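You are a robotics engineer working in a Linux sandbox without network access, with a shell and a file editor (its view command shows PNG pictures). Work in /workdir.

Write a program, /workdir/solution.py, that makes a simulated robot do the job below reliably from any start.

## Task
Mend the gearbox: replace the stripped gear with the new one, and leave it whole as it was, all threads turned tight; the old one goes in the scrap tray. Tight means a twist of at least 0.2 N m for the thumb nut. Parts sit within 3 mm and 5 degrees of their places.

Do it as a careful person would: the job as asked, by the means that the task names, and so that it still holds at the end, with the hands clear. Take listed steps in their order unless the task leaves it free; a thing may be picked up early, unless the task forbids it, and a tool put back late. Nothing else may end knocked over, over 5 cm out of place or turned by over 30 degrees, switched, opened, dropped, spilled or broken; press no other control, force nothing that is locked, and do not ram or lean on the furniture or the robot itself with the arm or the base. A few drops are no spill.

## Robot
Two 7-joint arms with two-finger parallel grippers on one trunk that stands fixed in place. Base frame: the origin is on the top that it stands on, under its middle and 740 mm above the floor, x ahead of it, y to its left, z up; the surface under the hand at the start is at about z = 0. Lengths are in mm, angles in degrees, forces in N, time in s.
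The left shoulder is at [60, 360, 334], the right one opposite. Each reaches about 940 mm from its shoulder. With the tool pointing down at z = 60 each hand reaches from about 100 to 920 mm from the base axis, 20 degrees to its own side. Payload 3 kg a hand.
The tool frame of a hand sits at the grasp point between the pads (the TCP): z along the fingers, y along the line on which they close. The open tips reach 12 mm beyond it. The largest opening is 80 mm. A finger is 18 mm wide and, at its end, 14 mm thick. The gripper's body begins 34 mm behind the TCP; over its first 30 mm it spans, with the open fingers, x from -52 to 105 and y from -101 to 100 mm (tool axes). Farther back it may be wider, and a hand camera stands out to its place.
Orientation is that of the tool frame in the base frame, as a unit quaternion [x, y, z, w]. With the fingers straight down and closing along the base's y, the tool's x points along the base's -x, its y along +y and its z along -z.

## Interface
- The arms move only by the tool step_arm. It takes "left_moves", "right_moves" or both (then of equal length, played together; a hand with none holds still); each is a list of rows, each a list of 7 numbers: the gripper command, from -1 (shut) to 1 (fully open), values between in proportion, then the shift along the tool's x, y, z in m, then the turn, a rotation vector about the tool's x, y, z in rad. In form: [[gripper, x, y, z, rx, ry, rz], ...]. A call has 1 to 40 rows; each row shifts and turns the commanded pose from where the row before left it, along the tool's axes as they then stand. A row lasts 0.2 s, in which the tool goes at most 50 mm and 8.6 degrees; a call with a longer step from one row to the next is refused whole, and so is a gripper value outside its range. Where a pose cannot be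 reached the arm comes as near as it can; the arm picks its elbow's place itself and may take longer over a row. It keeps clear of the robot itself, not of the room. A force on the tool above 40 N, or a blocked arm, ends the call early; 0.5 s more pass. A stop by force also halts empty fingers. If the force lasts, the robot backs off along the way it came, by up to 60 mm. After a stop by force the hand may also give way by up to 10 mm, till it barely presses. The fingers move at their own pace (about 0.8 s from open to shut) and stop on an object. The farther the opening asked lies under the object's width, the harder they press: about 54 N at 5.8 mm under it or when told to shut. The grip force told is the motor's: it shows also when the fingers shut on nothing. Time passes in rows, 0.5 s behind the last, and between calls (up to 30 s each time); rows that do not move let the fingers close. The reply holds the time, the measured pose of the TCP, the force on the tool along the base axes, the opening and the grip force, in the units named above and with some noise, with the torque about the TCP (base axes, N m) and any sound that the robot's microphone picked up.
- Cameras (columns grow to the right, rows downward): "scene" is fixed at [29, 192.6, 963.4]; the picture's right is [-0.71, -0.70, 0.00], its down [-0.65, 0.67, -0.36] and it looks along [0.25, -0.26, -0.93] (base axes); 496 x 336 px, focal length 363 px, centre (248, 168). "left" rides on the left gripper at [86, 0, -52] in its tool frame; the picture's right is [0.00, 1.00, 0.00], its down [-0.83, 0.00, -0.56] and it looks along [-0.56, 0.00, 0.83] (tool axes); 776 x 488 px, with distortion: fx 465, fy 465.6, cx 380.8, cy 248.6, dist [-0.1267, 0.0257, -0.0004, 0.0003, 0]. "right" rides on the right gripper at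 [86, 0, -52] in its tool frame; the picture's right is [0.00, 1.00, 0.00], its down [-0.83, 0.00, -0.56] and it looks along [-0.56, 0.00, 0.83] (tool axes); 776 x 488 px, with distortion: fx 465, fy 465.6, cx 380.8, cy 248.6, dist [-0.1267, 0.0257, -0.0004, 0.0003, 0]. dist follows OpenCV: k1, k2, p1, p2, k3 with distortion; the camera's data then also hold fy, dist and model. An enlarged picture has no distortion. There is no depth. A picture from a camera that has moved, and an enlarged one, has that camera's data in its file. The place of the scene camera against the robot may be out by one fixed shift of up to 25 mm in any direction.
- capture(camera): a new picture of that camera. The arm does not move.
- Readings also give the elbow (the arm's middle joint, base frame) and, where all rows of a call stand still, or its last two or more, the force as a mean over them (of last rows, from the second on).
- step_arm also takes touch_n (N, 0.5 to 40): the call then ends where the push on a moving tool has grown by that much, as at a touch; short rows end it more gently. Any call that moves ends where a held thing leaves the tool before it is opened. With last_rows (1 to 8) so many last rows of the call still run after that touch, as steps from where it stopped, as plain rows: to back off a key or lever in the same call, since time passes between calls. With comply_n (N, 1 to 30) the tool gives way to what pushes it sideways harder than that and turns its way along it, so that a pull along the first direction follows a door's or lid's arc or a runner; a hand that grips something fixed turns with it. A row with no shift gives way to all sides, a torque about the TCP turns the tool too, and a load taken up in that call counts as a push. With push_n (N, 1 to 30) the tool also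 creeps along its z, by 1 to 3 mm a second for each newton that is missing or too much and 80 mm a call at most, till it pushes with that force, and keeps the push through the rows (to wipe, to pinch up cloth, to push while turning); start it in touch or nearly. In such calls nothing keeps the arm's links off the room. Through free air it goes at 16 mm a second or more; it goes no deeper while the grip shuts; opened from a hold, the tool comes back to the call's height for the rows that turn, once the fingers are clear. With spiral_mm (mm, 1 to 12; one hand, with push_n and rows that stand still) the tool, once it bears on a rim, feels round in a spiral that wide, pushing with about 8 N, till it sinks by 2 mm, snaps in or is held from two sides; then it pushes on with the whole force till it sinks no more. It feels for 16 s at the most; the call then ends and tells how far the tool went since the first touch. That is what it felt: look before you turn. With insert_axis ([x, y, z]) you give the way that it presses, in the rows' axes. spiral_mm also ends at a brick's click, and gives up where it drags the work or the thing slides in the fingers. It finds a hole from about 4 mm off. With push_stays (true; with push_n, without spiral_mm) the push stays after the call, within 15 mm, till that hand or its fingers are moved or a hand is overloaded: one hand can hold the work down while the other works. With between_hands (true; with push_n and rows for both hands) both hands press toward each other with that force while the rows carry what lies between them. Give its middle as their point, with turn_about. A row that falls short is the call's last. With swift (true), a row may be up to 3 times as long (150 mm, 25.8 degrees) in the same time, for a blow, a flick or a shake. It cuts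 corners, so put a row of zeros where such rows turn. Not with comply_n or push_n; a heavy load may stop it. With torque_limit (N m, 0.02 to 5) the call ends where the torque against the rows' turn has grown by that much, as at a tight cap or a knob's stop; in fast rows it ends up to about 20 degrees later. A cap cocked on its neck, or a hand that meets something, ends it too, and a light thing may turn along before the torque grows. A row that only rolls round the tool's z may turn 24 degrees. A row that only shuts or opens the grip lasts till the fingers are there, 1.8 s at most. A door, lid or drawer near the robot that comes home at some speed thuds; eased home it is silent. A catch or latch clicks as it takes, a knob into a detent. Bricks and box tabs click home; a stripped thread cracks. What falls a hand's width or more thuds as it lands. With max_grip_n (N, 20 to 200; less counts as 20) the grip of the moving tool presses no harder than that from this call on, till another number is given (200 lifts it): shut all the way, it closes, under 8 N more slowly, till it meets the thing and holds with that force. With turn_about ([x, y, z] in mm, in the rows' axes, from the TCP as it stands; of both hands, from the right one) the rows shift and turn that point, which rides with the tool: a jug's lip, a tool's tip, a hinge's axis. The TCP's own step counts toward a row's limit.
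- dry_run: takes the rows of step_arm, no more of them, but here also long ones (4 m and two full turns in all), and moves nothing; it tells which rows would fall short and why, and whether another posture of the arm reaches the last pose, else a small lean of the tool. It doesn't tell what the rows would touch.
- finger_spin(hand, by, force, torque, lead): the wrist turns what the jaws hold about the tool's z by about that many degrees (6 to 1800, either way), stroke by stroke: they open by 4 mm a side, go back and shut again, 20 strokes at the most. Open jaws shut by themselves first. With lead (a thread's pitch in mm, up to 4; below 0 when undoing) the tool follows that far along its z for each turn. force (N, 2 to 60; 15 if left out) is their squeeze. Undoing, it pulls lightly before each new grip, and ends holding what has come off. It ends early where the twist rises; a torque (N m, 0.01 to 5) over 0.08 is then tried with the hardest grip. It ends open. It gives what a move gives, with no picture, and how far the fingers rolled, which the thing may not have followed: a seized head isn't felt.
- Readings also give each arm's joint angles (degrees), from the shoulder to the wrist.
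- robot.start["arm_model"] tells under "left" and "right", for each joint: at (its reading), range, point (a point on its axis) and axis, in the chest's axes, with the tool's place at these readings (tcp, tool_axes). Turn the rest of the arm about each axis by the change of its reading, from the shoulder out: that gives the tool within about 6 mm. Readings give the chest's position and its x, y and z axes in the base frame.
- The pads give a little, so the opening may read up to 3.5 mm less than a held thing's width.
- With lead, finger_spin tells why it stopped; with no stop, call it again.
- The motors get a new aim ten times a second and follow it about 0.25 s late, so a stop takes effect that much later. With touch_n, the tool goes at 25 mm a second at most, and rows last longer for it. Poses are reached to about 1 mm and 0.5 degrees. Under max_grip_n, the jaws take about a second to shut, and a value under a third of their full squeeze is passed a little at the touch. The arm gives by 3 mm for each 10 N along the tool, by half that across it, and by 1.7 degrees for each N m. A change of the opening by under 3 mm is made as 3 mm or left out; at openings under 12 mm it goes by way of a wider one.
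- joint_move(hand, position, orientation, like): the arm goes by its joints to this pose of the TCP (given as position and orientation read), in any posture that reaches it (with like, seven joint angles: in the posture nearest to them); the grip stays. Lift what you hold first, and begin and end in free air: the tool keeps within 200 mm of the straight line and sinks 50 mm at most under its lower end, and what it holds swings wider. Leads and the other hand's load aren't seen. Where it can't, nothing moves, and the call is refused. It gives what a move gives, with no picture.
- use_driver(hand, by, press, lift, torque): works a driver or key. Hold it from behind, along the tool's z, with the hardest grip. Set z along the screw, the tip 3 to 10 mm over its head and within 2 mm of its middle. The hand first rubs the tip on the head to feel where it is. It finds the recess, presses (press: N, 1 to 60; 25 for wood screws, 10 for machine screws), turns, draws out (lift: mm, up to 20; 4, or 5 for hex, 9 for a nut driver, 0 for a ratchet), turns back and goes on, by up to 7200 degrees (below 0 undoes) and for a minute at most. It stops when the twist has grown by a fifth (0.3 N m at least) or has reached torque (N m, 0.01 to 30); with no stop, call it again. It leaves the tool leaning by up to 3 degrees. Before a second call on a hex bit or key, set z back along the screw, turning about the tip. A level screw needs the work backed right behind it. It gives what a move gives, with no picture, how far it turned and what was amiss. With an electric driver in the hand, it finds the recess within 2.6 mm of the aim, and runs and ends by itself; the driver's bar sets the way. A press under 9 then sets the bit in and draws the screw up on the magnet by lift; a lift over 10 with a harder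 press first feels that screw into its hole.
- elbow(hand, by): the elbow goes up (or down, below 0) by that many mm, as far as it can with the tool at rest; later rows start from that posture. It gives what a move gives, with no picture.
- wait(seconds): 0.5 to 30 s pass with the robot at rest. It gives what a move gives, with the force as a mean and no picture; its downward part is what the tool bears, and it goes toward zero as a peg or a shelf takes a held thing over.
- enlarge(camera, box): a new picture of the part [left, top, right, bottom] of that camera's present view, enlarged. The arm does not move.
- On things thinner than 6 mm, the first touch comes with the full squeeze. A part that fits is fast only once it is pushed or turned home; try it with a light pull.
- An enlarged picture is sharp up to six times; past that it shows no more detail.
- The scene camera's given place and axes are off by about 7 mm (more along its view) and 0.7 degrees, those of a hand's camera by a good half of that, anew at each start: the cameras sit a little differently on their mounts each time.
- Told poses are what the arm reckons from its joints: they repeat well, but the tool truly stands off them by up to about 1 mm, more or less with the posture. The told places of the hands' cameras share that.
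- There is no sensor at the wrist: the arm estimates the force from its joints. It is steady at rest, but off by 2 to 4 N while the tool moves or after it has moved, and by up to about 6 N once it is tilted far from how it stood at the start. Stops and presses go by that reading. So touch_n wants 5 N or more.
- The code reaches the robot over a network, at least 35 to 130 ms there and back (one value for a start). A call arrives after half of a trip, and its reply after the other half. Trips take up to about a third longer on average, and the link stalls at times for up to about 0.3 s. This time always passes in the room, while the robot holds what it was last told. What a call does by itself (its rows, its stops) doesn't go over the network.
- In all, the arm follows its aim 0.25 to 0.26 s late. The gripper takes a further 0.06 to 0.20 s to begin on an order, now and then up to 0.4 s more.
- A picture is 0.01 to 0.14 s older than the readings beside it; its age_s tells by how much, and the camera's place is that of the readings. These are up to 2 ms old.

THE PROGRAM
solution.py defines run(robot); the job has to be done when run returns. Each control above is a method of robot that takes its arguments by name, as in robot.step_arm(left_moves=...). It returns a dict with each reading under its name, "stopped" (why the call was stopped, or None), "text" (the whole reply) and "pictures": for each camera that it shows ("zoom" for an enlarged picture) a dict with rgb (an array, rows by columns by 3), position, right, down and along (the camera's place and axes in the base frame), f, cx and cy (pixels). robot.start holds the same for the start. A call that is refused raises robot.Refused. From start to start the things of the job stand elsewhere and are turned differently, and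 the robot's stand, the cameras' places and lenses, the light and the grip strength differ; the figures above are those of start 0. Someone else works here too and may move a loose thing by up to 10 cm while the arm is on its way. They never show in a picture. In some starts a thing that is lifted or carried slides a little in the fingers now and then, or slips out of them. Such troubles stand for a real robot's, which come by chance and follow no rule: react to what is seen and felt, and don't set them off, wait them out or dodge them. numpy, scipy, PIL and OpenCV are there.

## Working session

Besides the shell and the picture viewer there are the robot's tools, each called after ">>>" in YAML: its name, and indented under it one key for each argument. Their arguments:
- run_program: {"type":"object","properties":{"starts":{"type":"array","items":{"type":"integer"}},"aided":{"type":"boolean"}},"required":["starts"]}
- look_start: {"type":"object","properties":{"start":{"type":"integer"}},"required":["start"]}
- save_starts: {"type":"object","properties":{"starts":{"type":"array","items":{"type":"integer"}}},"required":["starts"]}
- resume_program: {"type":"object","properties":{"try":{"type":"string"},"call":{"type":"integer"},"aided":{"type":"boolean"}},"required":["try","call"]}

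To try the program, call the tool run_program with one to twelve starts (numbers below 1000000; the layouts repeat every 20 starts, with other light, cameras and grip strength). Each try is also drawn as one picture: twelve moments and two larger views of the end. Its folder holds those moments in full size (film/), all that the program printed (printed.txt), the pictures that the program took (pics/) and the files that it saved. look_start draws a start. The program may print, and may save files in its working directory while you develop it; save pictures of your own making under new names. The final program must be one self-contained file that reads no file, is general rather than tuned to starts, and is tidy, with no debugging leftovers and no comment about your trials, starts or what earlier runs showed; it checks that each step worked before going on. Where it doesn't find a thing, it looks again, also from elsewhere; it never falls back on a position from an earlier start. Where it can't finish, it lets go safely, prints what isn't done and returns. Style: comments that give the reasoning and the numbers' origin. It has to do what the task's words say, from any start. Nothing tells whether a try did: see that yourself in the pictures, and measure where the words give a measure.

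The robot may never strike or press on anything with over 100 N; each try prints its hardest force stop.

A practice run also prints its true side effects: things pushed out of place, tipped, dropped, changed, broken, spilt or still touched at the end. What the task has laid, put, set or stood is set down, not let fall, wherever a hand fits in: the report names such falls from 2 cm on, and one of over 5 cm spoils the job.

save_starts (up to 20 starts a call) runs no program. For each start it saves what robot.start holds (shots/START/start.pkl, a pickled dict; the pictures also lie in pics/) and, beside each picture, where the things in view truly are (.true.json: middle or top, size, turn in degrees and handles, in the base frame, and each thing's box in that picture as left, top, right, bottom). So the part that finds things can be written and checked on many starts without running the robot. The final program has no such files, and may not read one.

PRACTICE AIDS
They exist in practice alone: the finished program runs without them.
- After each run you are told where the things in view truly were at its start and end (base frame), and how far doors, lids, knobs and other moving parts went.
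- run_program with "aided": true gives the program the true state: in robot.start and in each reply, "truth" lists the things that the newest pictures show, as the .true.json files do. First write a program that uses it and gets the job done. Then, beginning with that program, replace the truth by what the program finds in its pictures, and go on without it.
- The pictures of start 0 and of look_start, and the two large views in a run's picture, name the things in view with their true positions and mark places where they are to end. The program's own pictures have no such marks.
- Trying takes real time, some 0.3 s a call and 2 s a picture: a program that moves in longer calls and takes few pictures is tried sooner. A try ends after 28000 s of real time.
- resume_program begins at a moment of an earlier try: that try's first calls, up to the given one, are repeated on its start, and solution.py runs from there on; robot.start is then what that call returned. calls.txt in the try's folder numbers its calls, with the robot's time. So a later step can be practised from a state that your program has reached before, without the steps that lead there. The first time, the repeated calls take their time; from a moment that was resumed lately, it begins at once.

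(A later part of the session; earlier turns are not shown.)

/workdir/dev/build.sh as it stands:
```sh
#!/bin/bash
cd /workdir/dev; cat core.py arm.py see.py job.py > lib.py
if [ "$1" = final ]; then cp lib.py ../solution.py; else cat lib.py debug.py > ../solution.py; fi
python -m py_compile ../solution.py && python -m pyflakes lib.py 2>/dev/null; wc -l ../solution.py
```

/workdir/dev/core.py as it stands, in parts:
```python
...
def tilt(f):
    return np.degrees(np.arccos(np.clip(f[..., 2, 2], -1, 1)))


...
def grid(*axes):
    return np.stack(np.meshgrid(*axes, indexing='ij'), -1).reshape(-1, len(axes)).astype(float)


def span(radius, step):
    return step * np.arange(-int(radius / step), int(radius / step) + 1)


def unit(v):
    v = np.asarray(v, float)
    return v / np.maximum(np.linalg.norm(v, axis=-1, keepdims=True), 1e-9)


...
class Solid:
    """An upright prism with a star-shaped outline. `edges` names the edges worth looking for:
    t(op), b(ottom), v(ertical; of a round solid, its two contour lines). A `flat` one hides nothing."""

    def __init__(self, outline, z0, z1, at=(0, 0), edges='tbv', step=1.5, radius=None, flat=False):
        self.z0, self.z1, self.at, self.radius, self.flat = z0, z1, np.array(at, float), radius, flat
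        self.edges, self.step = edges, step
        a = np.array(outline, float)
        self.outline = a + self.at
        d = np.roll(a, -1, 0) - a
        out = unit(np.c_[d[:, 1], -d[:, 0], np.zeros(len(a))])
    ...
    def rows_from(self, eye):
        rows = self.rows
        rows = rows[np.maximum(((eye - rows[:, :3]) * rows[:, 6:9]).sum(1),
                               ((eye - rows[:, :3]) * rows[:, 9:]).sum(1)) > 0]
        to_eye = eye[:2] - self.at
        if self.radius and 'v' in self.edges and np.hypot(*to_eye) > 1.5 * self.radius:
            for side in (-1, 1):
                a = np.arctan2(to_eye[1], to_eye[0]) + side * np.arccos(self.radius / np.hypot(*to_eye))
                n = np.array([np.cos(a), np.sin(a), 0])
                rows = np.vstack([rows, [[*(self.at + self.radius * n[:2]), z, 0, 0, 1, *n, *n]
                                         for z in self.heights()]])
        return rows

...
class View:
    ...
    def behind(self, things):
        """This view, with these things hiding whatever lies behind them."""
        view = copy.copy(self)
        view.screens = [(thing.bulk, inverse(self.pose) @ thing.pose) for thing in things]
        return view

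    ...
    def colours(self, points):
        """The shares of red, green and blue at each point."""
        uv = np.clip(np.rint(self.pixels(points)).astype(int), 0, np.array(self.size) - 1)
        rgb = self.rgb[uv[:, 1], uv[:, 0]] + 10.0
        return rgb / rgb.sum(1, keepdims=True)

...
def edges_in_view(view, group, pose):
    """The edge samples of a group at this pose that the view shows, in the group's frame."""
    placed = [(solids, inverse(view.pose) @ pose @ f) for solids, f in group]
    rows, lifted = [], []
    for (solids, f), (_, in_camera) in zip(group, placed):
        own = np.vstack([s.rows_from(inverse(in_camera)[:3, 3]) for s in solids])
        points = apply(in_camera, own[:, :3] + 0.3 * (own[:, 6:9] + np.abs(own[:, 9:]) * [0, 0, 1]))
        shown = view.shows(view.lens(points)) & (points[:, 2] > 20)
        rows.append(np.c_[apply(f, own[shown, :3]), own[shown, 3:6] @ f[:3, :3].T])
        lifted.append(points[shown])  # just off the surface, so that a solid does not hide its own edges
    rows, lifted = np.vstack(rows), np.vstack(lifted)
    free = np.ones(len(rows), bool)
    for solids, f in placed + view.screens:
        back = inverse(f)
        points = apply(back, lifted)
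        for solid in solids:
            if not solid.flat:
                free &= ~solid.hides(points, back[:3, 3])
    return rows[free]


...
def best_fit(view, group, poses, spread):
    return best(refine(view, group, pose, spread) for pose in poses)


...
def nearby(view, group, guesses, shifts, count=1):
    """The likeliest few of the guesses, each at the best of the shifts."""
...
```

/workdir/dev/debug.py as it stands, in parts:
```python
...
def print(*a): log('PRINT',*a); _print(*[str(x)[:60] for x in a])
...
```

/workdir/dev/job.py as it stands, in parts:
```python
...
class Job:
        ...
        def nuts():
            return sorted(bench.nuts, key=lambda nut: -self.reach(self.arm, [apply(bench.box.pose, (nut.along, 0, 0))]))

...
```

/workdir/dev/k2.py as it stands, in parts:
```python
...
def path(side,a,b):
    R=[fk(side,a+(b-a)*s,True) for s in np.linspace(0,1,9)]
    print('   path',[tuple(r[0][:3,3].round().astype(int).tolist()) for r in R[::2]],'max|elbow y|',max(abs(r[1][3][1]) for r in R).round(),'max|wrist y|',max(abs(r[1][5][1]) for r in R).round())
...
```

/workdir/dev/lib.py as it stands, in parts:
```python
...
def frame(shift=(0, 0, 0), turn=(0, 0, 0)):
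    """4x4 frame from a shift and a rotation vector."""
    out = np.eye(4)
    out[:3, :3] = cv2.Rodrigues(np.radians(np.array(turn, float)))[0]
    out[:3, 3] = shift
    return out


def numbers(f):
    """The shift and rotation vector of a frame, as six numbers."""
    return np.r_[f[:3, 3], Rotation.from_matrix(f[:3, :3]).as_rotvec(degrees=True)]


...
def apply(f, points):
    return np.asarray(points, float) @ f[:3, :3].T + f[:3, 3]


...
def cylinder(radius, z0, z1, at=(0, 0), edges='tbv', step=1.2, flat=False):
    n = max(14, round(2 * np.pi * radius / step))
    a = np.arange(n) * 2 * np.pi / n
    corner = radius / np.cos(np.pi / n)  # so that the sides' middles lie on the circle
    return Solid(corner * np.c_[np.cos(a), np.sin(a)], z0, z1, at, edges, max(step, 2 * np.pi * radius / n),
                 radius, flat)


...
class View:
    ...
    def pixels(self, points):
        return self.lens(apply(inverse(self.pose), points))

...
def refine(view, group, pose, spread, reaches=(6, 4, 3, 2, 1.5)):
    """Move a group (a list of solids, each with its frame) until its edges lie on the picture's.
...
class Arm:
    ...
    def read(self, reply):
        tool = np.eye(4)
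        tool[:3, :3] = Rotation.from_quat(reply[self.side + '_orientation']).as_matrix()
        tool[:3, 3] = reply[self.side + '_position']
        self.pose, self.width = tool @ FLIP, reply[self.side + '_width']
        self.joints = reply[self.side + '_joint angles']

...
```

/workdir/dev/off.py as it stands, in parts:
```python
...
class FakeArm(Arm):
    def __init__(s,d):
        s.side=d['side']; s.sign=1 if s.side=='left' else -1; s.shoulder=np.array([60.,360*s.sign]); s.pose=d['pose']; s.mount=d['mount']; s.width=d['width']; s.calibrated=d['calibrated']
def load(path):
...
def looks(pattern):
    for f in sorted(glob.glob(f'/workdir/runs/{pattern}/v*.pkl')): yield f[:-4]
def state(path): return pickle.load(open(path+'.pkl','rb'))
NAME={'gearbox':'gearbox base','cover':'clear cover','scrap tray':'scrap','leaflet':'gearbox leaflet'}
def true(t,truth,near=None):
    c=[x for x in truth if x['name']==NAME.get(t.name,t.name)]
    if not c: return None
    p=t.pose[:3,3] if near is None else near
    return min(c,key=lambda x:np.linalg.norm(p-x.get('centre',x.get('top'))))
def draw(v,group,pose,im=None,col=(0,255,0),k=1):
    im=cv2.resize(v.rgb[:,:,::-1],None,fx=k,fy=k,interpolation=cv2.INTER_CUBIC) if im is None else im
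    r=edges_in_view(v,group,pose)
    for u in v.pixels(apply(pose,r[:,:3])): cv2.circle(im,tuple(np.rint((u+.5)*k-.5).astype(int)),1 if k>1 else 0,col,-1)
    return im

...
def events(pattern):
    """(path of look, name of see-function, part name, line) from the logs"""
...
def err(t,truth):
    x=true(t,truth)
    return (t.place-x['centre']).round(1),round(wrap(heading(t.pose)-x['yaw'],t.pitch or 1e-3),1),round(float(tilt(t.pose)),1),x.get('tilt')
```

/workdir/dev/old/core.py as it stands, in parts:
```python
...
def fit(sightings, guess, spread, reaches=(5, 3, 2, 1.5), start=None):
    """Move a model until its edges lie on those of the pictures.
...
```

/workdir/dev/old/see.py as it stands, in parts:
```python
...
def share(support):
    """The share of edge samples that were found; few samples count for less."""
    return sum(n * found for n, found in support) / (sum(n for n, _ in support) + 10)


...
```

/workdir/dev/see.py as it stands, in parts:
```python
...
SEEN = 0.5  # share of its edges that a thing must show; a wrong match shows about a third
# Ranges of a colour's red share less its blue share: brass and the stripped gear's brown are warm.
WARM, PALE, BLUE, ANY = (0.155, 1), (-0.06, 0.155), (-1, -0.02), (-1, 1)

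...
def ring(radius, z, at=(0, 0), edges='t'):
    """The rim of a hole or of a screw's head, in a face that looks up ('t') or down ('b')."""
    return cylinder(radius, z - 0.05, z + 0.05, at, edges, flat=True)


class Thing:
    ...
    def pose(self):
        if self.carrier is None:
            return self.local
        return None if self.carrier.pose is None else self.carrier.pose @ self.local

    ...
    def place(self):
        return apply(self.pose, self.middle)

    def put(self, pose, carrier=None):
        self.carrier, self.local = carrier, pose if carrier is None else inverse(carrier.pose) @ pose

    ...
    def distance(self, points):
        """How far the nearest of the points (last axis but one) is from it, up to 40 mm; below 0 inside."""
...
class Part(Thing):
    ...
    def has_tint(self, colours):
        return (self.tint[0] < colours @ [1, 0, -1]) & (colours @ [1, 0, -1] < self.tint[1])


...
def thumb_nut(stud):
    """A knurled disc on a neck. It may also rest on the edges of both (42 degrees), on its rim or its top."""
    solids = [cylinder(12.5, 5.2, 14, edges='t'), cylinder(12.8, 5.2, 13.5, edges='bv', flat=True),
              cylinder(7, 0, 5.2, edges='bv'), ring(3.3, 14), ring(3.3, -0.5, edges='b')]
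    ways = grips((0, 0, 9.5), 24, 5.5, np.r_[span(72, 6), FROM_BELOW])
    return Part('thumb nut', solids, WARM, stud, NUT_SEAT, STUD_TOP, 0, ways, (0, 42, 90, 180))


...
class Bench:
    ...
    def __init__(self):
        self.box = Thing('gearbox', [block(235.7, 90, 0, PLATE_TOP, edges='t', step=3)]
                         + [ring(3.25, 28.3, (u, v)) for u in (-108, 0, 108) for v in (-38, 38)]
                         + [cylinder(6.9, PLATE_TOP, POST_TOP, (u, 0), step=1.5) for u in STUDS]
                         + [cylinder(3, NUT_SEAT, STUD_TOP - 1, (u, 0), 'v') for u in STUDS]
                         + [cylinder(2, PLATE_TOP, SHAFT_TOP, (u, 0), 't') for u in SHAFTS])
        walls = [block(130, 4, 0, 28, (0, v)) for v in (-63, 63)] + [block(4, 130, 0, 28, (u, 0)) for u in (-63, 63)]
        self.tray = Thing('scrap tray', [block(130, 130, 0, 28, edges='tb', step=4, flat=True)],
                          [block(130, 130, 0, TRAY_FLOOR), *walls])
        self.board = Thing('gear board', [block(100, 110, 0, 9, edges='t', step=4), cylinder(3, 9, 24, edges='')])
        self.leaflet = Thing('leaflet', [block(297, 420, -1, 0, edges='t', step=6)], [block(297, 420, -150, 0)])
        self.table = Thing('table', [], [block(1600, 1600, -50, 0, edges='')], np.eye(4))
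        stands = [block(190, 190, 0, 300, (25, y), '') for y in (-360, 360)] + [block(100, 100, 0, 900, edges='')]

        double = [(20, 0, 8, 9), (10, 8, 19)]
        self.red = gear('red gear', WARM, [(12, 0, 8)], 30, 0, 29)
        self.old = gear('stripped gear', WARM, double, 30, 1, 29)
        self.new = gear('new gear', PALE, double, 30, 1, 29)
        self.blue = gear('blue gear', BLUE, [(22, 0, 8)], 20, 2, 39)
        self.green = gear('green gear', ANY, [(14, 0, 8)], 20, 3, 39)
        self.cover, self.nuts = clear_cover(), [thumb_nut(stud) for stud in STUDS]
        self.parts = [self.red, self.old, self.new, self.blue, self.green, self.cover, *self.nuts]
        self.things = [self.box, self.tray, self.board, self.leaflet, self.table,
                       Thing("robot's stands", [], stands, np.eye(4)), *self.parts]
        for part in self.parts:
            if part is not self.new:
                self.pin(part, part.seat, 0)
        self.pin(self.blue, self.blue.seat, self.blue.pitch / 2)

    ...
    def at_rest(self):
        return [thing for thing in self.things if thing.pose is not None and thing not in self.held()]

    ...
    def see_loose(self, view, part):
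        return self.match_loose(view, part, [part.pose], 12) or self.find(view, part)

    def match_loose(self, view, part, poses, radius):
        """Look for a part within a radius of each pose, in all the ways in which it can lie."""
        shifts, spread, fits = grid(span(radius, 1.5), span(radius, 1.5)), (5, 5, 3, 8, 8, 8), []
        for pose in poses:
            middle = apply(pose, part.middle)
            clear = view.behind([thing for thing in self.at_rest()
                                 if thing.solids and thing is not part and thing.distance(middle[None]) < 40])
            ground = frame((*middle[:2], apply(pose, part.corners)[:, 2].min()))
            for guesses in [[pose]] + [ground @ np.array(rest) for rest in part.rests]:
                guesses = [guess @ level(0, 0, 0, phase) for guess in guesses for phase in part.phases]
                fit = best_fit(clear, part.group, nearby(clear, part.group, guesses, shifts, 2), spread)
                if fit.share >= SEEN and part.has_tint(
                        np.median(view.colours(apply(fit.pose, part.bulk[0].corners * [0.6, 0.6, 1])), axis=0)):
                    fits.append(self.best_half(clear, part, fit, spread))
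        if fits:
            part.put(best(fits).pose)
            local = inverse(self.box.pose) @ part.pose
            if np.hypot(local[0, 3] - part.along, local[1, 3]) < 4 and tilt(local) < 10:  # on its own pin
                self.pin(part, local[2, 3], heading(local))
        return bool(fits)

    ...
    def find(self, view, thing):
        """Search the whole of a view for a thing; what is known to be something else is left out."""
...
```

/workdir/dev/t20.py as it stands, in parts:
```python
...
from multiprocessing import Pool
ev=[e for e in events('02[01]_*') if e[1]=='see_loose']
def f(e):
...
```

```bash
cd /workdir/dev && cat > t21.py <<'E'
from off import *
ims=[]
for n in sys.argv[1:]:
    b,v,arm,truth=load('/workdir/runs/'+n)
    c=[p for p in b.nuts if p.carrier is None and p.local is not None]
    p=min(c,key=lambda p:np.linalg.norm(p.place-arm.pose[:3,3])); prior=p.pose
    ok=b.see_loose(v,p)
    print(n,ok,p.place,[ (x['centre'],x['tilt']) for x in truth if x['name']=='thumb nut'],[o.local is not None and o.place for o in b.nuts])
    im=draw(v,p.group,p.pose); cv2.putText(im,n,(5,25),0,.8,(0,255,255),2); ims.append(cv2.resize(im,(620,390),interpolation=cv2.INTER_AREA))
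while len(ims)%3: ims.append(ims[0]*0)
cv2.imwrite('v.png',np.vstack([np.hstack(ims[i:i+3]) for i in range(0,len(ims),3)]))
E
python t21.py 020_start0/v0{17,19,21,42,45,47,66,74} 020_start5/v011
```

```text
020_start0/v017 True [321.75 260.01   8.44] [([254.0, 159.0, 7.0], 180), ([140.0, -113.0, 7.0], 0)] [array([321.75, 260.01,   8.44]), array([ 139.72, -112.45,    7.16])]
020_start0/v019 True [196.08 329.11   7.41] [([283.0, 163.0, 7.0], 180), ([140.0, -113.0, 7.0], 0)] [array([196.08, 329.11,   7.41]), array([ 139.72, -112.45,    7.16])]
020_start0/v021 True [281.92 164.74   4.43] [([283.0, 163.0, 7.0], 180), ([140.0, -113.0, 7.0], 0)] [array([281.92, 164.74,   4.43]), array([ 139.72, -112.45,    7.16])]
020_start0/v042 True [152.65 157.83   2.29] [([154.0, 158.0, 7.0], 180), ([140.0, -113.0, 7.0], 0)] [array([152.65, 157.83,   2.29]), array([ 139.72, -112.45,    7.16])]
020_start0/v045 True [140.82 157.61   3.03] [([142.0, 158.0, 7.0], 180), ([140.0, -113.0, 7.0], 0)] [array([140.82, 157.61,   3.03]), array([ 139.72, -112.45,    7.16])]
020_start0/v047 True [142.89 159.33   3.67] [([142.0, 158.0, 7.0], 180), ([140.0, -113.0, 7.0], 0)] [array([142.89, 159.33,   3.67]), array([ 139.72, -112.45,    7.16])]
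020_start0/v066 True [269.59 330.72   8.01] [([302.0, 118.0, 72.0], 180), ([140.0, -113.0, 7.0], 0)] [array([269.59, 330.72,   8.01]), array([ 139.72, -112.45,    7.16])]
020_start0/v074 False [  61.54 -272.15   10.63] [([302.0, 118.0, 72.0], 180), ([140.0, -113.0, 7.0], 0)] [array([  61.54, -272.15,   10.63]), array([ 139.72, -112.45,    7.16])]
020_start5/v011 False [ 405.69 -196.98    7.09] [([300.0, 86.0, 72.0], 0), ([406.0, -197.0, 7.0], 0)] [array([300.3 ,  85.74,  71.75]), array([ 405.69, -196.98,    7.09])]
```

View /workdir/dev/v.png

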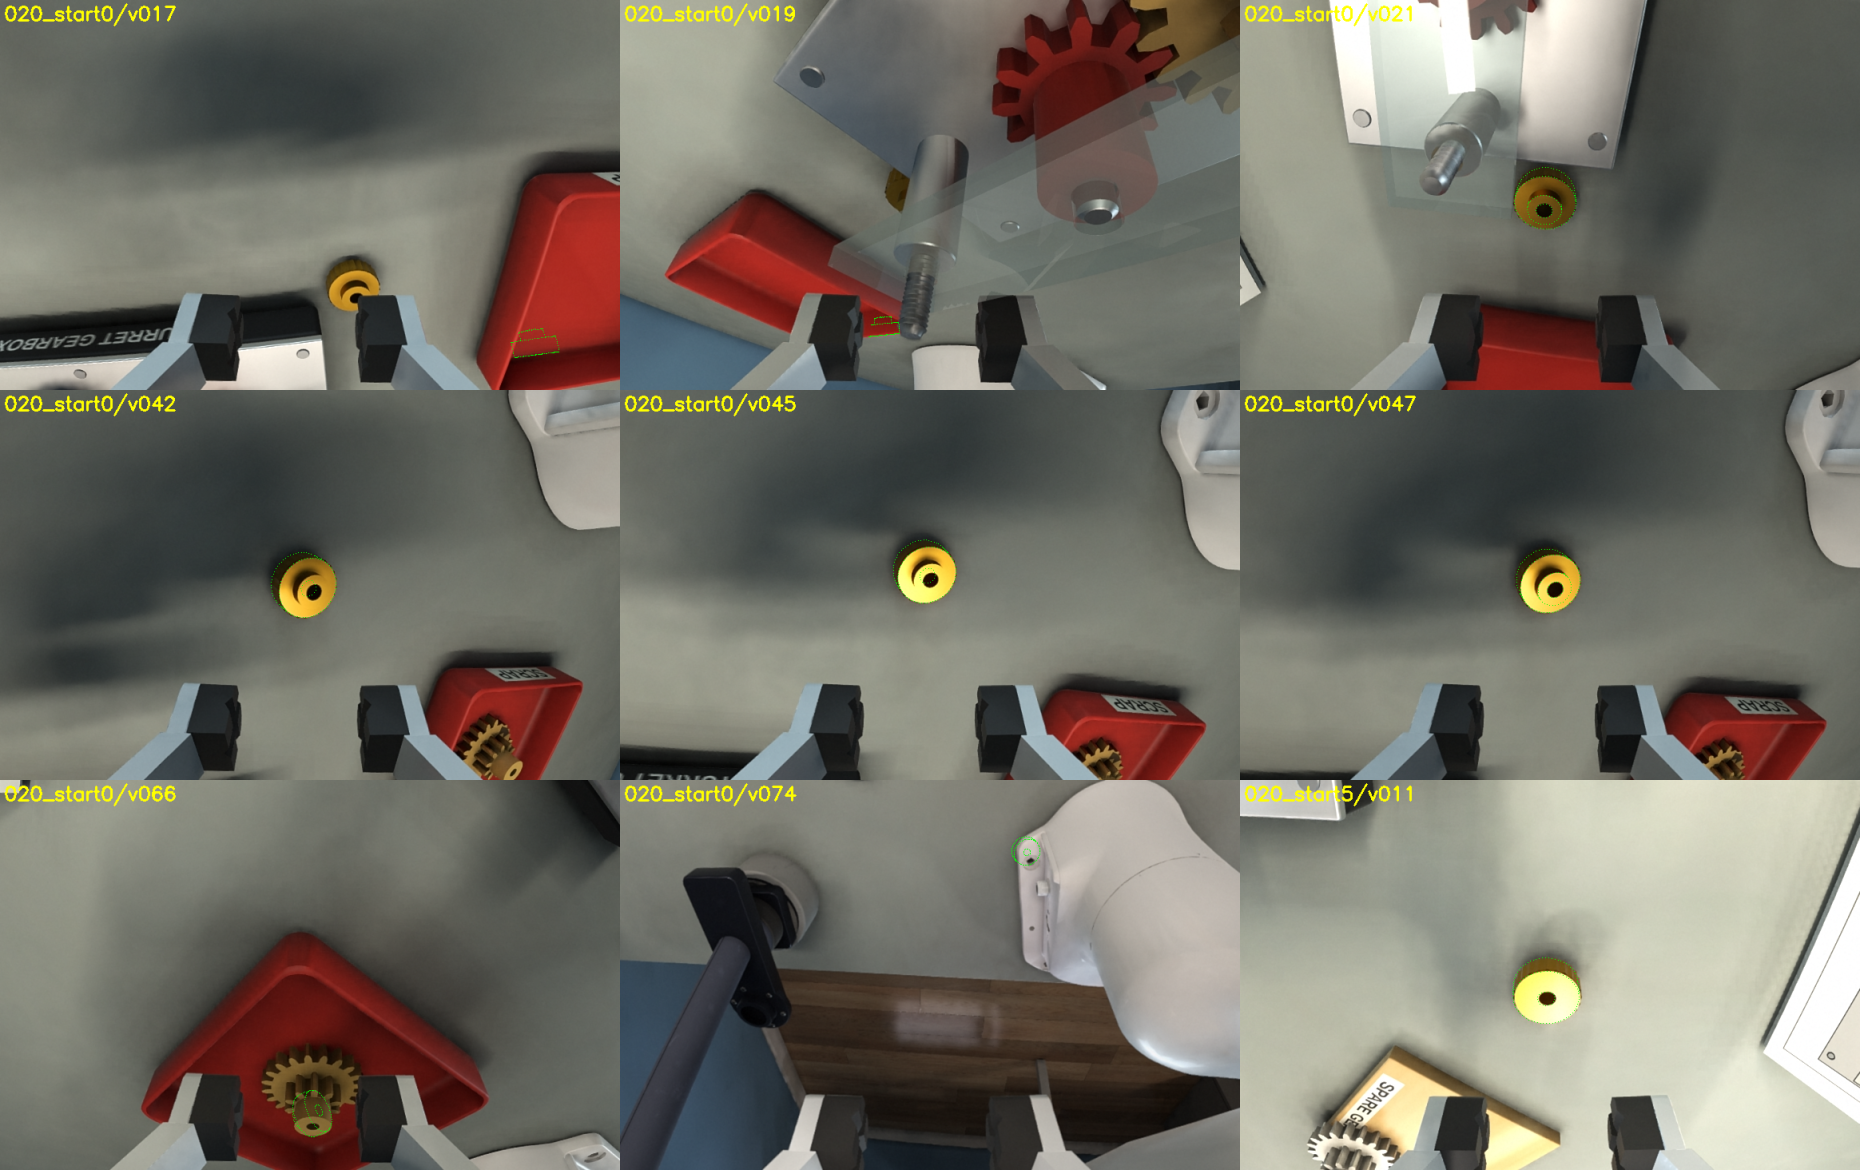

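```bash
cd /workdir/dev && cat > t22.py <<'E'
from off import *
ims=[]
for n in ['020_start0/v021','020_start0/v042','020_start0/v045','020_start0/v047']:
    b,v,arm,truth=load('/workdir/runs/'+n); p=b.nuts[0]
    c=[x['centre'] for x in truth if x['name']=='thumb nut' and x['tilt']==180][0]
    pose=frame((c[0],c[1],14),(180,0,0))
    g=[([cylinder(12.5,5.2,14,edges='b')],np.eye(4))]
    f=refine(v,g,pose,(2,2,.01,.01,.01,.01)); print(numbers(f.pose),f.share)
    K=7; im=draw(v,p.group,f.pose,k=K); u=(v.pixels(apply(f.pose,(0,0,7)))*K).astype(int); ims.append(im[u[1]-350:u[1]+350,u[0]-350:u[0]+350])
cv2.imwrite('v.png',np.vstack([np.hstack(ims[:2]),np.hstack(ims[2:])]))
E
python t22.py
```

```text
[ 282.01  163.26   14.   -180.     -0.      0.  ] 0.8133333333333334
[ 152.77  158.01   14.   -180.      0.     -0.  ] 0.8666666666666667
[ 141.26  157.96   14.   -180.      0.     -0.  ] 0.8666666666666667
[ 141.5   158.05   14.   -180.      0.     -0.  ] 0.8666666666666667
```

View /workdir/dev/v.png

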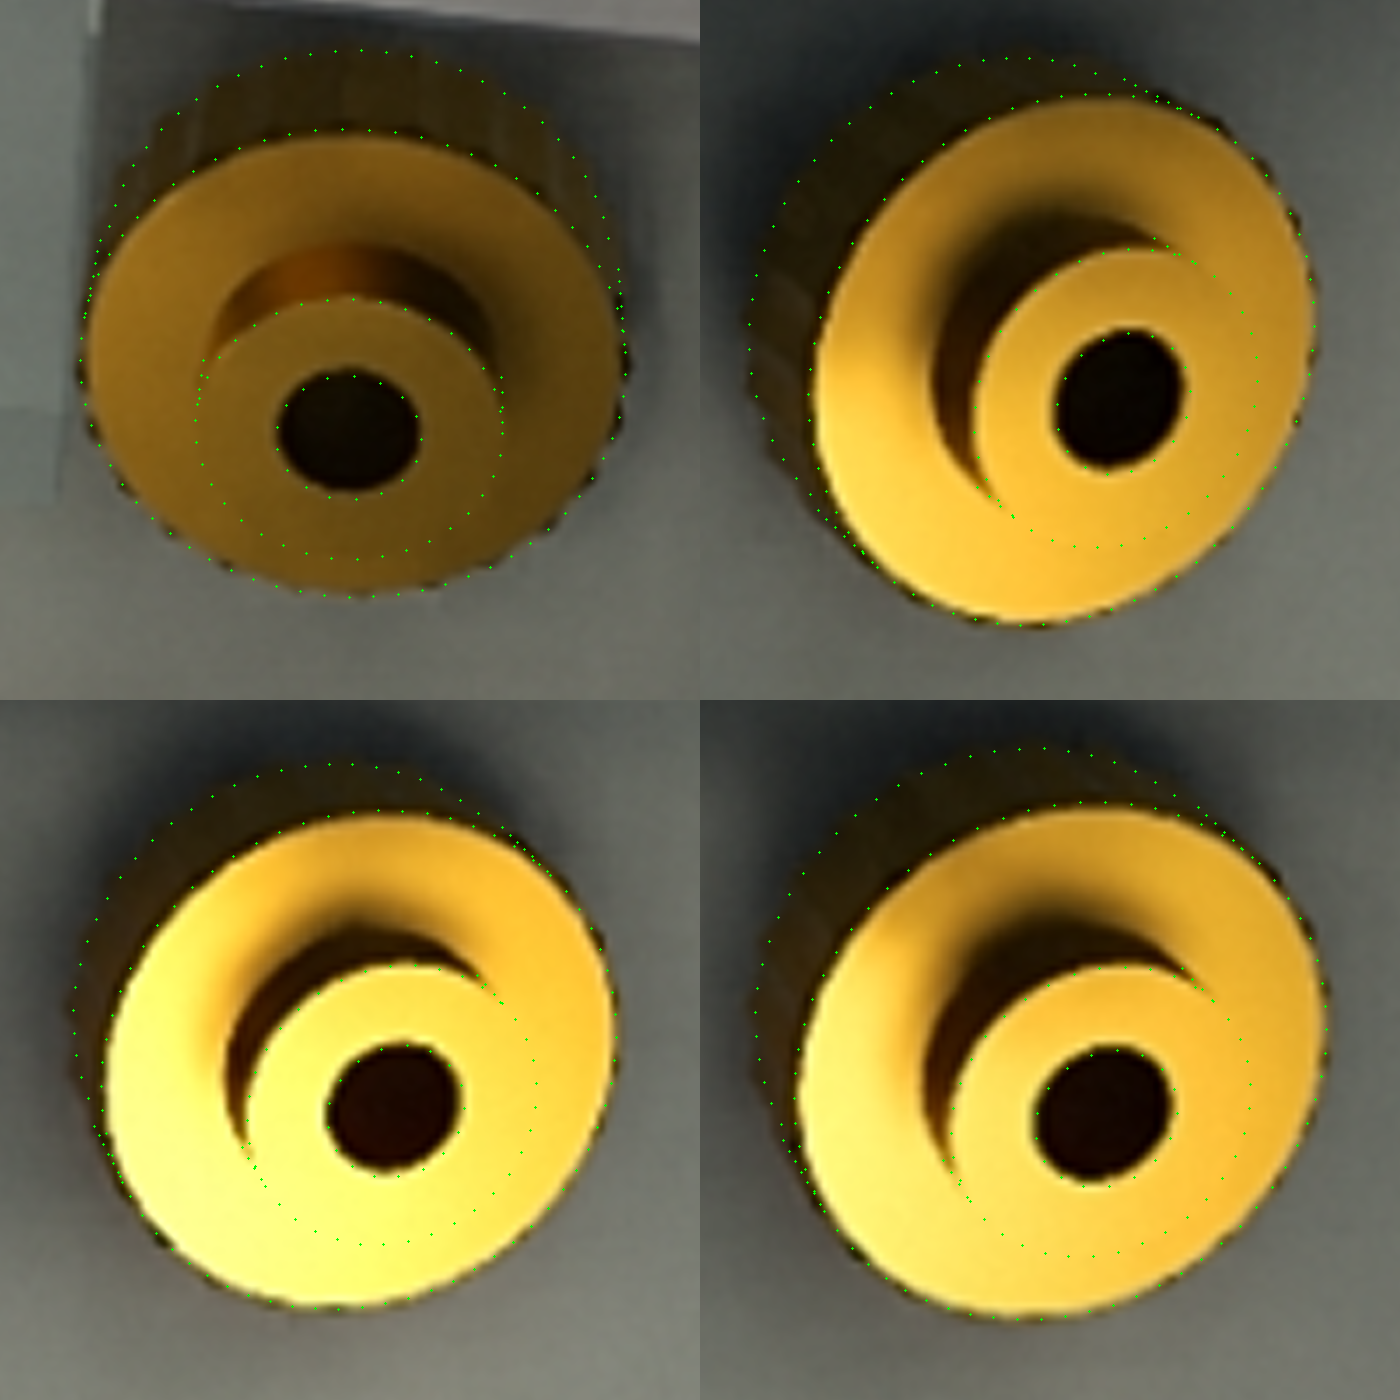

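```bash
cd /workdir/dev && cat > ed.py <<'E'
class Ed:
    def __init__(s,f): s.f=f; s.s=open(f).read()
    def __enter__(s): return s.rep
    def rep(s,a,b):
        assert s.s.count(a)==1,(s.f,s.s.count(a),a)
        s.s=s.s.replace(a,b)
    def __exit__(s,*e):
        if e[0] is None: open(s.f,'w').write(s.s)
E
python - <<'E'
from ed import Ed
with Ed('core.py') as rep:
    rep('''t(op), b(ottom), v(ertical; of a round solid, its two contour lines). A `flat` one hides nothing."""''',
        '''t(op), b(ottom), v(ertical; of a round solid, its two contour lines), and with s(ilhouette) only
    those that stand against the background. A `flat` solid hides nothing."""''')
    rep('''        rows = self.rows
        rows = rows[np.maximum(((eye - rows[:, :3]) * rows[:, 6:9]).sum(1),
                               ((eye - rows[:, :3]) * rows[:, 9:]).sum(1)) > 0]
''','''        one, other = (((eye - self.rows[:, :3]) * self.rows[:, k:k + 3]).sum(1) > 0 for k in (6, 9))
        rows = self.rows[one ^ other if 's' in self.edges else one | other]
''')
    rep('''        points = apply(in_camera, own[:, :3] + 0.3 * (own[:, 6:9] + np.abs(own[:, 9:]) * [0, 0, 1]))
''','''        points = apply(in_camera, own[:, :3] + 0.3 * own[:, 6:9])
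        points -= 0.5 * unit(points)
''')
with Ed('see.py') as rep:
    rep('''[cylinder(12.5, 5.2, 14, edges='t'), cylinder(12.8, 5.2, 13.5, edges='bv', flat=True),
              cylinder(7, 0, 5.2, edges='bv'), ring(3.3, 14), ring(3.3, -0.5, edges='b')]''',
    '''[cylinder(12.5, 5, 14, edges='tb'), cylinder(12.9, 5.5, 13.5, edges='v', flat=True),
              cylinder(7, 0, 5), ring(3.3, 14), ring(3.3, 0, edges='b')]''')
    rep('''# Ranges of a colour's red share less its blue share: brass and the stripped gear's brown are warm.
WARM, PALE, BLUE, ANY = (0.155, 1), (-0.06, 0.155), (-1, -0.02), (-1, 1)''','''# Ranges of yellowness: the lesser of a colour's red and green shares, less its blue share.
YELLOW, PALE, BLUE, ANY = (0.085, 1), (-0.05, 0.085), (-1, -0.05), (-1, 1)''')
    rep('''        return (self.tint[0] < colours @ [1, 0, -1]) & (colours @ [1, 0, -1] < self.tint[1])''',
        '''        yellowness = colours[..., :2].min(-1) - colours[..., 2]
        return (self.tint[0] < yellowness) & (yellowness < self.tint[1])''')
    rep("'red gear', WARM","'red gear', ANY"); rep("'stripped gear', WARM","'stripped gear', YELLOW"); rep("solids, WARM","solids, YELLOW")
    rep('''            clear = view.behind([thing for thing in self.at_rest()
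                                 if thing.solids and thing is not part and thing.distance(middle[None]) < 40])
''','''            sight = np.linspace(middle, view.pose[:3, 3], 20)
            clear = view.behind([thing for thing in self.at_rest()
                                 if thing.solids and thing is not part and thing.distance(sight) < 40])
''')
    rep('''                if fit.share >= SEEN and part.has_tint(
                        np.median(view.colours(apply(fit.pose, part.bulk[0].corners * [0.6, 0.6, 1])), axis=0)):
''','''                if fit.share >= SEEN and part.has_tint(
                        view.colours(apply(fit.pose, part.bulk[0].corners * [0.7, 0.7, 1])).mean(0)):
''')
E
./build.sh; cat > t23.py <<'E'
from off import *
ev=[e for e in events('02[01]_*') if e[1] in('see_loose',) and e[2]=='thumb nut' and ' True' in e[3]]
D=[]
for e in ev:
    b,v,arm,truth=load(e[0]); p=b.nuts[0]
    x=min([x for x in truth if x['name']=='thumb nut'],key=lambda x:np.linalg.norm(x['centre']-arm.pose[:3,3]))
    if np.linalg.norm(x['centre'][:2]-arm.pose[:2,3])>12: continue
    D.append((v,x))
def models():
    for r,z0,z1,ed,dis in [(12.9,5.5,13.5,'v','tb'),(12.8,5.3,13.7,'tbvs',None),(12.9,5.5,13.5,'tbvs',None),(12.7,5.2,13.8,'tbvs',None)]:
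        disc=[cylinder(12.5,5,14,edges='tb')] if dis else [cylinder(12.5,5,14,edges=''),ring(12.5,13.95),ring(12.5,5.05,edges='b')]
        yield (r,z0,ed),disc+[cylinder(r,z0,z1,edges=ed,flat=True),cylinder(7,0,5),ring(3.3,14),ring(3.3,0,edges='b')]
for tag,S in models():
    g=[(S,np.eye(4))]; out={0:[],180:[]}
    for v,x in D:
        c=np.array(x['centre']); fs=[]
        for t in (x['tilt'],180-x['tilt']):
            pose=frame(c,(t,0,0))@frame((0,0,-7))
            fs.append(best_fit(v,g,nearby(v,g,[pose],grid(span(6,1.5),span(6,1.5))),(5,5,3,8,8,8)))
        out[x['tilt']].append([apply(fs[0].pose,(0,0,7))[2]-c[2],abs(tilt(fs[0].pose)-x['tilt']),fs[0].share,fs[0].weight-fs[1].weight,apply(fs[1].pose,(0,0,7))[2]-c[2]])
    print(tag)
    for k,o in out.items(): o=np.array(o); print('  ',k,len(o),'mean',o.mean(0),'min',o.min(0),'max',o.max(0))
E
python t23.py
```

```text
1575 ../solution.py
(12.9, 5.5, 'v')
   0 56 mean [ 0.95  0.95  0.85 36.45  5.83] min [-0.35  0.08  0.69 26.2   4.57] max [ 2.11  2.02  0.9  42.8   6.99]
   180 4 mean [ 0.81  0.8   0.78 31.8  -2.88] min [ 0.23  0.29  0.77 26.8  -3.1 ] max [ 1.19  1.    0.8  39.2  -2.65]
(12.8, 5.3, 'tbvs')
   0 56 mean [ 0.55  0.94  0.84 36.69  5.3 ] min [-1.02  0.18  0.77 25.2  -4.83] max [ 1.93  1.87  0.91 88.6   6.92]
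   180 4 mean [ 0.57  1.    0.8  32.4  -3.1 ] min [ 0.03  0.86  0.78 30.8  -3.37] max [ 0.87  1.2   0.82 34.8  -2.84]
(12.9, 5.5, 'tbvs')
   0 56 mean [ 0.6   0.82  0.86 35.69  5.55] min [-0.48  0.14  0.78 23.2   4.48] max [ 1.81  1.52  0.9  44.2   6.79]
   180 4 mean [ 0.56  0.72  0.81 34.25 -3.33] min [ 0.29  0.51  0.77 28.8  -3.49] max [ 0.77  0.84  0.82 39.2  -3.08]
(12.7, 5.2, 'tbvs')
   0 56 mean [ 0.61  0.98  0.84 35.47  5.57] min [-0.95  0.09  0.75 21.2   3.92] max [ 2.17  2.03  0.9  45.2   7.06]
   180 4 mean [ 0.64  1.11  0.78 32.05 -2.8 ] min [ 0.08  0.91  0.75 21.8  -3.21] max [ 1.02  1.53  0.8  46.8  -2.36]
```

```bash
cd /workdir/dev && python - <<'E'
from ed import Ed
with Ed('core.py') as rep:
    rep('''t(op), b(ottom), v(ertical; of a round solid, its two contour lines), and with s(ilhouette) only
    those that stand against the background. A `flat` solid hides nothing."""''','''t(op), b(ottom), v(ertical; of a round solid, its two contour lines). A `flat` one hides nothing."""''')
    rep("self.rows[one ^ other if 's' in self.edges else one | other]","self.rows[one | other]")
with Ed('see.py') as rep:
    rep("cylinder(12.5, 5, 14, edges='tb')","cylinder(12.55, 5, 14, edges='tb')")
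E
./build.sh
cat > t24.py <<'E'
# colour stats and far finds
from off import *
import time
from multiprocessing import Pool
L=[p for p in looks('02[01]_*') if state(p)['pose'][2,3]>280 and state(p)['calibrated']]
def f(path):
    out=[]
    for k in (1,2,3,5,6,7):
        b,v,arm,truth=load(path); p=b.parts[k]
        if p.carrier is not None: continue
        prior=p.pose; p.put(None); t=time.time(); ok=b.find(v,p)
        if ok:
            x=true(p,truth)
            c=v.colours(apply(p.pose,p.bulk[0].corners*[.7,.7,1])).mean(0)
            out.append((path[14:],p.name,True,err(p,truth) if x else None,round(c[:2].min()-c[2],2),round(time.time()-t,1)))
        else: out.append((path[14:],p.name,False,[x['centre'] for x in truth if x['name']==NAME.get(p.name,p.name)],None if prior is None else prior[:3,3].round()))
    return out
print(len(L))
with Pool(2) as P: R=sum(P.map(f,L),[])
good=lambda r:r[2] and r[3] and abs(r[3][0]).max()<5 and abs(r[3][2]-r[3][3])<10
for n in sorted({r[1] for r in R}):
    g=[r for r in R if r[1]==n and good(r)]; print(n,len(g),'of',sum(r[1]==n for r in R),'yel',[min(r[4] for r in g),max(r[4] for r in g)] if g else '','t',max(r[5] for r in g) if g else '')
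for r in R:
    if not good(r): print(str(r).replace('np.float64','').replace('array',''))
E
time OMP_NUM_THREADS=1 python t24.py
```

```text
1574 ../solution.py
51
new gear 14 of 20 yel [np.float64(0.02), np.float64(0.06)] t 9.6
stripped gear 21 of 31 yel [np.float64(0.15), np.float64(0.18)] t 6.8
thumb nut 30 of 55 yel [np.float64(0.22), np.float64(0.26)] t 1.4
('020_start0/v018', 'thumb nut', True, (([-0.8,  1.2, -2.2]), (0.0), 163.2, 180), (0.26), 1.0)
('020_start0/v018', 'thumb nut', True, (([-1. ,  0.1,  5.4]), (0.0), 26.3, 0), (0.25), 1.0)
('020_start0/v020', 'new gear', True, (([-1.1,  1.2,  5. ]), (-0.1), 0.3, 0), (0.03), 8.6)
('020_start0/v020', 'thumb nut', True, (([-0.5,  0.8, -2.3]), (-0.0), 164.1, 180), (0.26), 1.0)
('020_start0/v020', 'thumb nut', True, (([-0.4, -0.5,  5.7]), (-0.0), 25.1, 0), (0.25), 1.0)
('020_start0/v044', 'stripped gear', True, (([-3.3,  4.9, -5.1]), (-0.3), 0.3, 0), (0.17), 6.0)
('020_start0/v050', 'thumb nut', True, (([-1.2,  0.6,  5.6]), (-0.0), 26.5, 0), (0.25), 1.2)
('020_start0/v051', 'thumb nut', True, (([-15.7, 195.2, -62.3]), (-0.0), 89.2, 180), (0.18), 1.2)
('020_start0/v052', 'stripped gear', False, [[287.0, 301.0, 19.0]], ([284., 303.,   5.]))
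('020_start0/v052', 'thumb nut', True, (([-1. ,  0.4,  1.2]), (-0.0), 23.2, 0), (0.24), 1.0)
('020_start0/v054', 'thumb nut', True, (([0.4, 0.5, 6.6]), (-0.0), 28.1, 0), (0.25), 1.1)
('020_start0/v056', 'thumb nut', True, (([-1.6, -0.3,  5.2]), (-0.0), 26.7, 0), (0.25), 1.1)
('020_start0/v057', 'thumb nut', True, (([-17. , 196.6, -62.2]), (0.0), 37.8, 180), (0.17), 1.2)
('020_start0/v058', 'stripped gear', False, [[287.0, 301.0, 19.0]], ([284., 303.,   5.]))
('020_start0/v058', 'thumb nut', True, (([-0.3, -0.5,  1.4]), (-0.0), 23.1, 0), (0.24), 1.1)
('020_start0/v060', 'thumb nut', True, (([ 0.2, -0.4,  6.5]), (-0.0), 28.9, 0), (0.24), 1.1)
('020_start0/v062', 'thumb nut', True, (([-0.6, -0.6,  6.3]), (-0.0), 24.5, 0), (0.25), 1.1)
('020_start0/v063', 'thumb nut', True, (([-32.4, 179.3, -64.7]), (-0.0), 41.1, 180), (0.17), 1.2)
('020_start0/v064', 'stripped gear', False, [[287.0, 301.0, 19.0]], ([284., 303.,   5.]))
('020_start0/v064', 'thumb nut', True, (([-0.3,  0.4,  1.3]), (-0.0), 23.3, 0), (0.24), 1.1)
('020_start0/v071', 'stripped gear', False, [[287.0, 301.0, 19.0]], ([284., 303.,   5.]))
('020_start0/v071', 'thumb nut', True, (([ 208.9, -108.8,    5.8]), (0.0), 89.6, 0), (0.11), 0.9)
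('020_start0/v071', 'thumb nut', True, (([ 208.9, -108.8,    5.8]), (0.0), 89.6, 0), (0.11), 1.1)
('020_start0/v074', 'stripped gear', False, [[287.0, 301.0, 19.0]], ([284., 303.,   5.]))
('020_start0/v074', 'thumb nut', False, [[302.0, 118.0, 72.0], [140.0, -113.0, 7.0]], ([  61., -271.,    4.]))
('020_start0/v074', 'thumb nut', False, [[302.0, 118.0, 72.0], [140.0, -113.0, 7.0]], ([ 140., -112.,    0.]))
('020_start0/v075', 'stripped gear', False, [[287.0, 301.0, 19.0]], ([284., 303.,   5.]))
('020_start0/v075', 'thumb nut', False, [[302.0, 118.0, 72.0], [140.0, -113.0, 7.0]], ([  61., -277.,    4.]))
('020_start0/v075', 'thumb nut', False, [[302.0, 118.0, 72.0], [140.0, -113.0, 7.0]], ([ 140., -112.,    0.]))
('020_start0/v076', 'stripped gear', False, [[287.0, 301.0, 19.0]], ([284., 303.,   5.]))
('020_start0/v076', 'thumb nut', False, [[302.0, 118.0, 72.0], [140.0, -113.0, 7.0]], ([  59., -277.,    5.]))
('020_start0/v076', 'thumb nut', False, [[302.0, 118.0, 72.0], [140.0, -113.0, 7.0]], ([ 140., -112.,    0.]))
('020_start0/v077', 'stripped gear', True, (([-3.8,  5.6, -4.3]), (-0.0), 0.5, 0), (0.17), 5.6)
('020_start0/v079', 'stripped gear', False, [[287.0, 301.0, 19.0]], ([284., 303.,   5.]))
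('020_start0/v079', 'thumb nut', False, [[302.0, 118.0, 72.0], [140.0, -113.0, 7.0]], ([  59., -277.,    5.]))
('020_start0/v079', 'thumb nut', True, (([-0.1, -0.2,  1.2]), (-0.0), 23.1, 0), (0.23), 1.1)
('020_start2/v006', 'new gear', True, (([-0.2, -2. , -5.2]), (-17.6), 18.4, 18), (0.02), 8.5)
('020_start5/v007', 'new gear', True, (([ 0. , -5. , -6.5]), (-0.1), 0.7, 0), (0.03), 8.9)
('021_start1/v006', 'new gear', True, (([-1.7, -2.2, -7.5]), (17.2), 1.8, 0), (0.05), 8.4)
('021_start11/v007', 'new gear', True, (([ 1.5, -3.3, -6. ]), (16.7), 15.8, 15), (0.05), 9.0)
('021_start12/v007', 'new gear', True, (([ 3. , -3.6, -5.4]), (-0.9), 15.0, 16), (0.04), 8.3)
real	4m52.676s
user	8m44.161s
sys	0m1.651s
```

```bash
cd /workdir/dev && cat > t25.py <<'E'
# nuts only: shares / yellowness of true and false finds, in all views
from off import *
from multiprocessing import Pool
L=[p for p in looks('02[01]_*') if state(p)['calibrated']]
L=[p for i,p in enumerate(L) if state(p)['pose'][2,3]>280 or i%3==0]
def f(path):
    out=[]
    b,v,arm,truth=load(path)
    for p in b.nuts:
        if p.carrier is not None: continue
        prior=p.pose; p.put(None)
        if b.find(v,p):
            x=true(p,truth); c=v.colours(apply(p.pose,p.bulk[0].corners*[.7,.7,1])).mean(0)
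            fit=refine(v.behind([t for t in b.at_rest() if t.solids and t is not p]),p.group,p.pose,(.01,)*6,(1.5,))
            out.append((path[14:],x is not None and np.linalg.norm(p.place-x['centre'])<12,round(fit.share,2),round(fit.weight),round(c[:2].min()-c[2],2),p.place.round()))
        p.put(prior)
    return out
with Pool(2) as P: R=sum(P.map(f,L),[])
g=np.array([r[2:5] for r in R if r[1]]); print(len(g)); print(np.percentile(g,[0,2,5,10,50,100],axis=0))
for r in R:
    if not r[1]: print(*r)
E
time OMP_NUM_THREADS=1 python t25.py
```

```text
127
[[ 0.33 -9.    0.11]
 [ 0.37 -4.88  0.13]
 [ 0.5   7.9   0.15]
 [ 0.67 26.2   0.18]
 [ 0.82 63.    0.24]
 [ 0.91 85.    0.26]]
020_start0/v031 False 0.58 30 0.16 [199. 383.  13.]
020_start0/v043 False 0.53 7 0.14 [269. 298.   7.]
020_start0/v049 False 0.5 5 0.17 [294. 312.   7.]
020_start0/v051 False 0.64 8 0.18 [286. 313.  10.]
020_start0/v055 False 0.51 9 0.18 [274. 293.   7.]
020_start0/v057 False 0.76 21 0.17 [285. 315.  10.]
020_start0/v061 False 0.64 8 0.15 [274. 305.  13.]
020_start0/v063 False 0.52 9 0.17 [270. 297.   7.]
020_start0/v071 False 0.64 36 0.11 [ 349. -222.   13.]
020_start0/v071 False 0.64 36 0.11 [ 349. -222.   13.]
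020_start2/v018 False 0.54 19 0.09 [ 248. -278.    9.]
020_start2/v018 False 0.54 19 0.09 [ 248. -278.    9.]
020_start2/v031 False 0.75 34 0.09 [ 266. -234.    9.]
020_start5/v027 False 0.6 11 0.17 [295. 195.   9.]
020_start5/v027 False 0.6 11 0.17 [295. 195.   9.]
021_start1/v025 False 0.56 8 0.16 [277. 362.  12.]
021_start1/v025 False 0.56 8 0.16 [277. 362.  12.]
021_start1/v028 False 0.55 13 0.09 [272. -54.   7.]
021_start1/v028 False 0.55 13 0.09 [272. -54.   7.]
021_start1/v034 False 0.68 11 0.17 [282. 385.  14.]
021_start1/v037 False 0.51 9 0.09 [276. 345.  15.]
021_start1/v040 False 0.52 3 0.15 [269. 408.   7.]
021_start1/v040 False 0.52 3 0.15 [269. 408.   7.]
021_start10/v036 False 0.55 10 0.16 [295. 363.  14.]
021_start10/v042 False 0.54 7 0.09 [273. 348.  14.]
021_start11/v016 False 0.51 4 0.11 [268.  59.  41.]
021_start11/v025 False 0.52 13 0.17 [241. 357.  13.]
021_start11/v025 False 0.52 13 0.17 [241. 357.  13.]
021_start12/v015 False 0.53 6 0.13 [286. -10.  37.]
021_start12/v018 False 0.67 11 0.14 [288. -10.  37.]
021_start12/v018 False 0.67 11 0.14 [288. -10.  37.]
021_start12/v025 False 0.66 43 0.18 [242. 364.  12.]
021_start12/v025 False 0.66 43 0.18 [242. 364.  12.]
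021_start12/v034 False 0.5 9 0.1 [ 432. -154.   13.]
021_start13/v016 False 0.64 12 0.12 [424.  62.  38.]
021_start13/v016 False 0.64 12 0.12 [424.  62.  38.]
021_start13/v023 False 0.61 13 0.13 [404.  63.  38.]
021_start3/v028 False 0.57 8 0.17 [297. 292.   9.]
021_start3/v028 False 0.57 8 0.17 [297. 292.   9.]
021_start3/v031 False 0.55 23 0.1 [ 192. -132.    8.]
021_start4/v025 False 0.68 53 0.17 [302. 424.  13.]
021_start4/v025 False 0.68 53 0.17 [302. 424.  13.]
021_start4/v028 False 0.51 5 0.17 [150. 137.  13.]
021_start4/v031 False 0.66 12 0.16 [341. 294.   7.]
021_start4/v031 False 0.66 12 0.16 [341. 294.   7.]
021_start4/v034 False 0.56 11 0.15 [359. 348.   6.]
021_start4/v034 False 0.56 11 0.15 [359. 348.   6.]
021_start6/v012 False 0.75 19 0.1 [191. -72.  37.]
021_start7/v026 False 0.61 19 0.18 [289. 189.  18.]
021_start7/v026 False 0.61 19 0.18 [289. 189.  18.]
021_start7/v029 False 0.54 22 0.12 [358. -92.  40.]
021_start7/v032 False 0.67 26 0.1 [ 309. -266.    9.]
021_start7/v032 False 0.67 26 0.1 [ 309. -266.    9.]
021_start7/v035 False 0.59 20 0.1 [ 359. -210.   10.]
021_start7/v035 False 0.59 20 0.1 [ 359. -210.   10.]
021_start8/v017 False 0.61 11 0.15 [297. -18.  35.]
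021_start8/v027 False 0.5 13 0.09 [ 346. -214.    8.]
021_start8/v027 False 0.5 13 0.09 [ 346. -214.    8.]
021_start8/v033 False 0.58 25 0.1 [ 374. -164.   13.]
021_start8/v033 False 0.58 25 0.1 [ 374. -164.   13.]
021_start8/v039 False 0.65 19 0.11 [ 395. -169.   12.]
021_start9/v019 False 0.57 7 0.12 [292. -64.  38.]
021_start9/v019 False 0.57 7 0.12 [292. -64.  38.]
021_start9/v026 False 0.52 20 0.17 [231. 285.  13.]
021_start9/v026 False 0.52 20 0.17 [231. 285.  13.]
real	2m53.459s
user	5m29.843s
sys	0m2.845s
```

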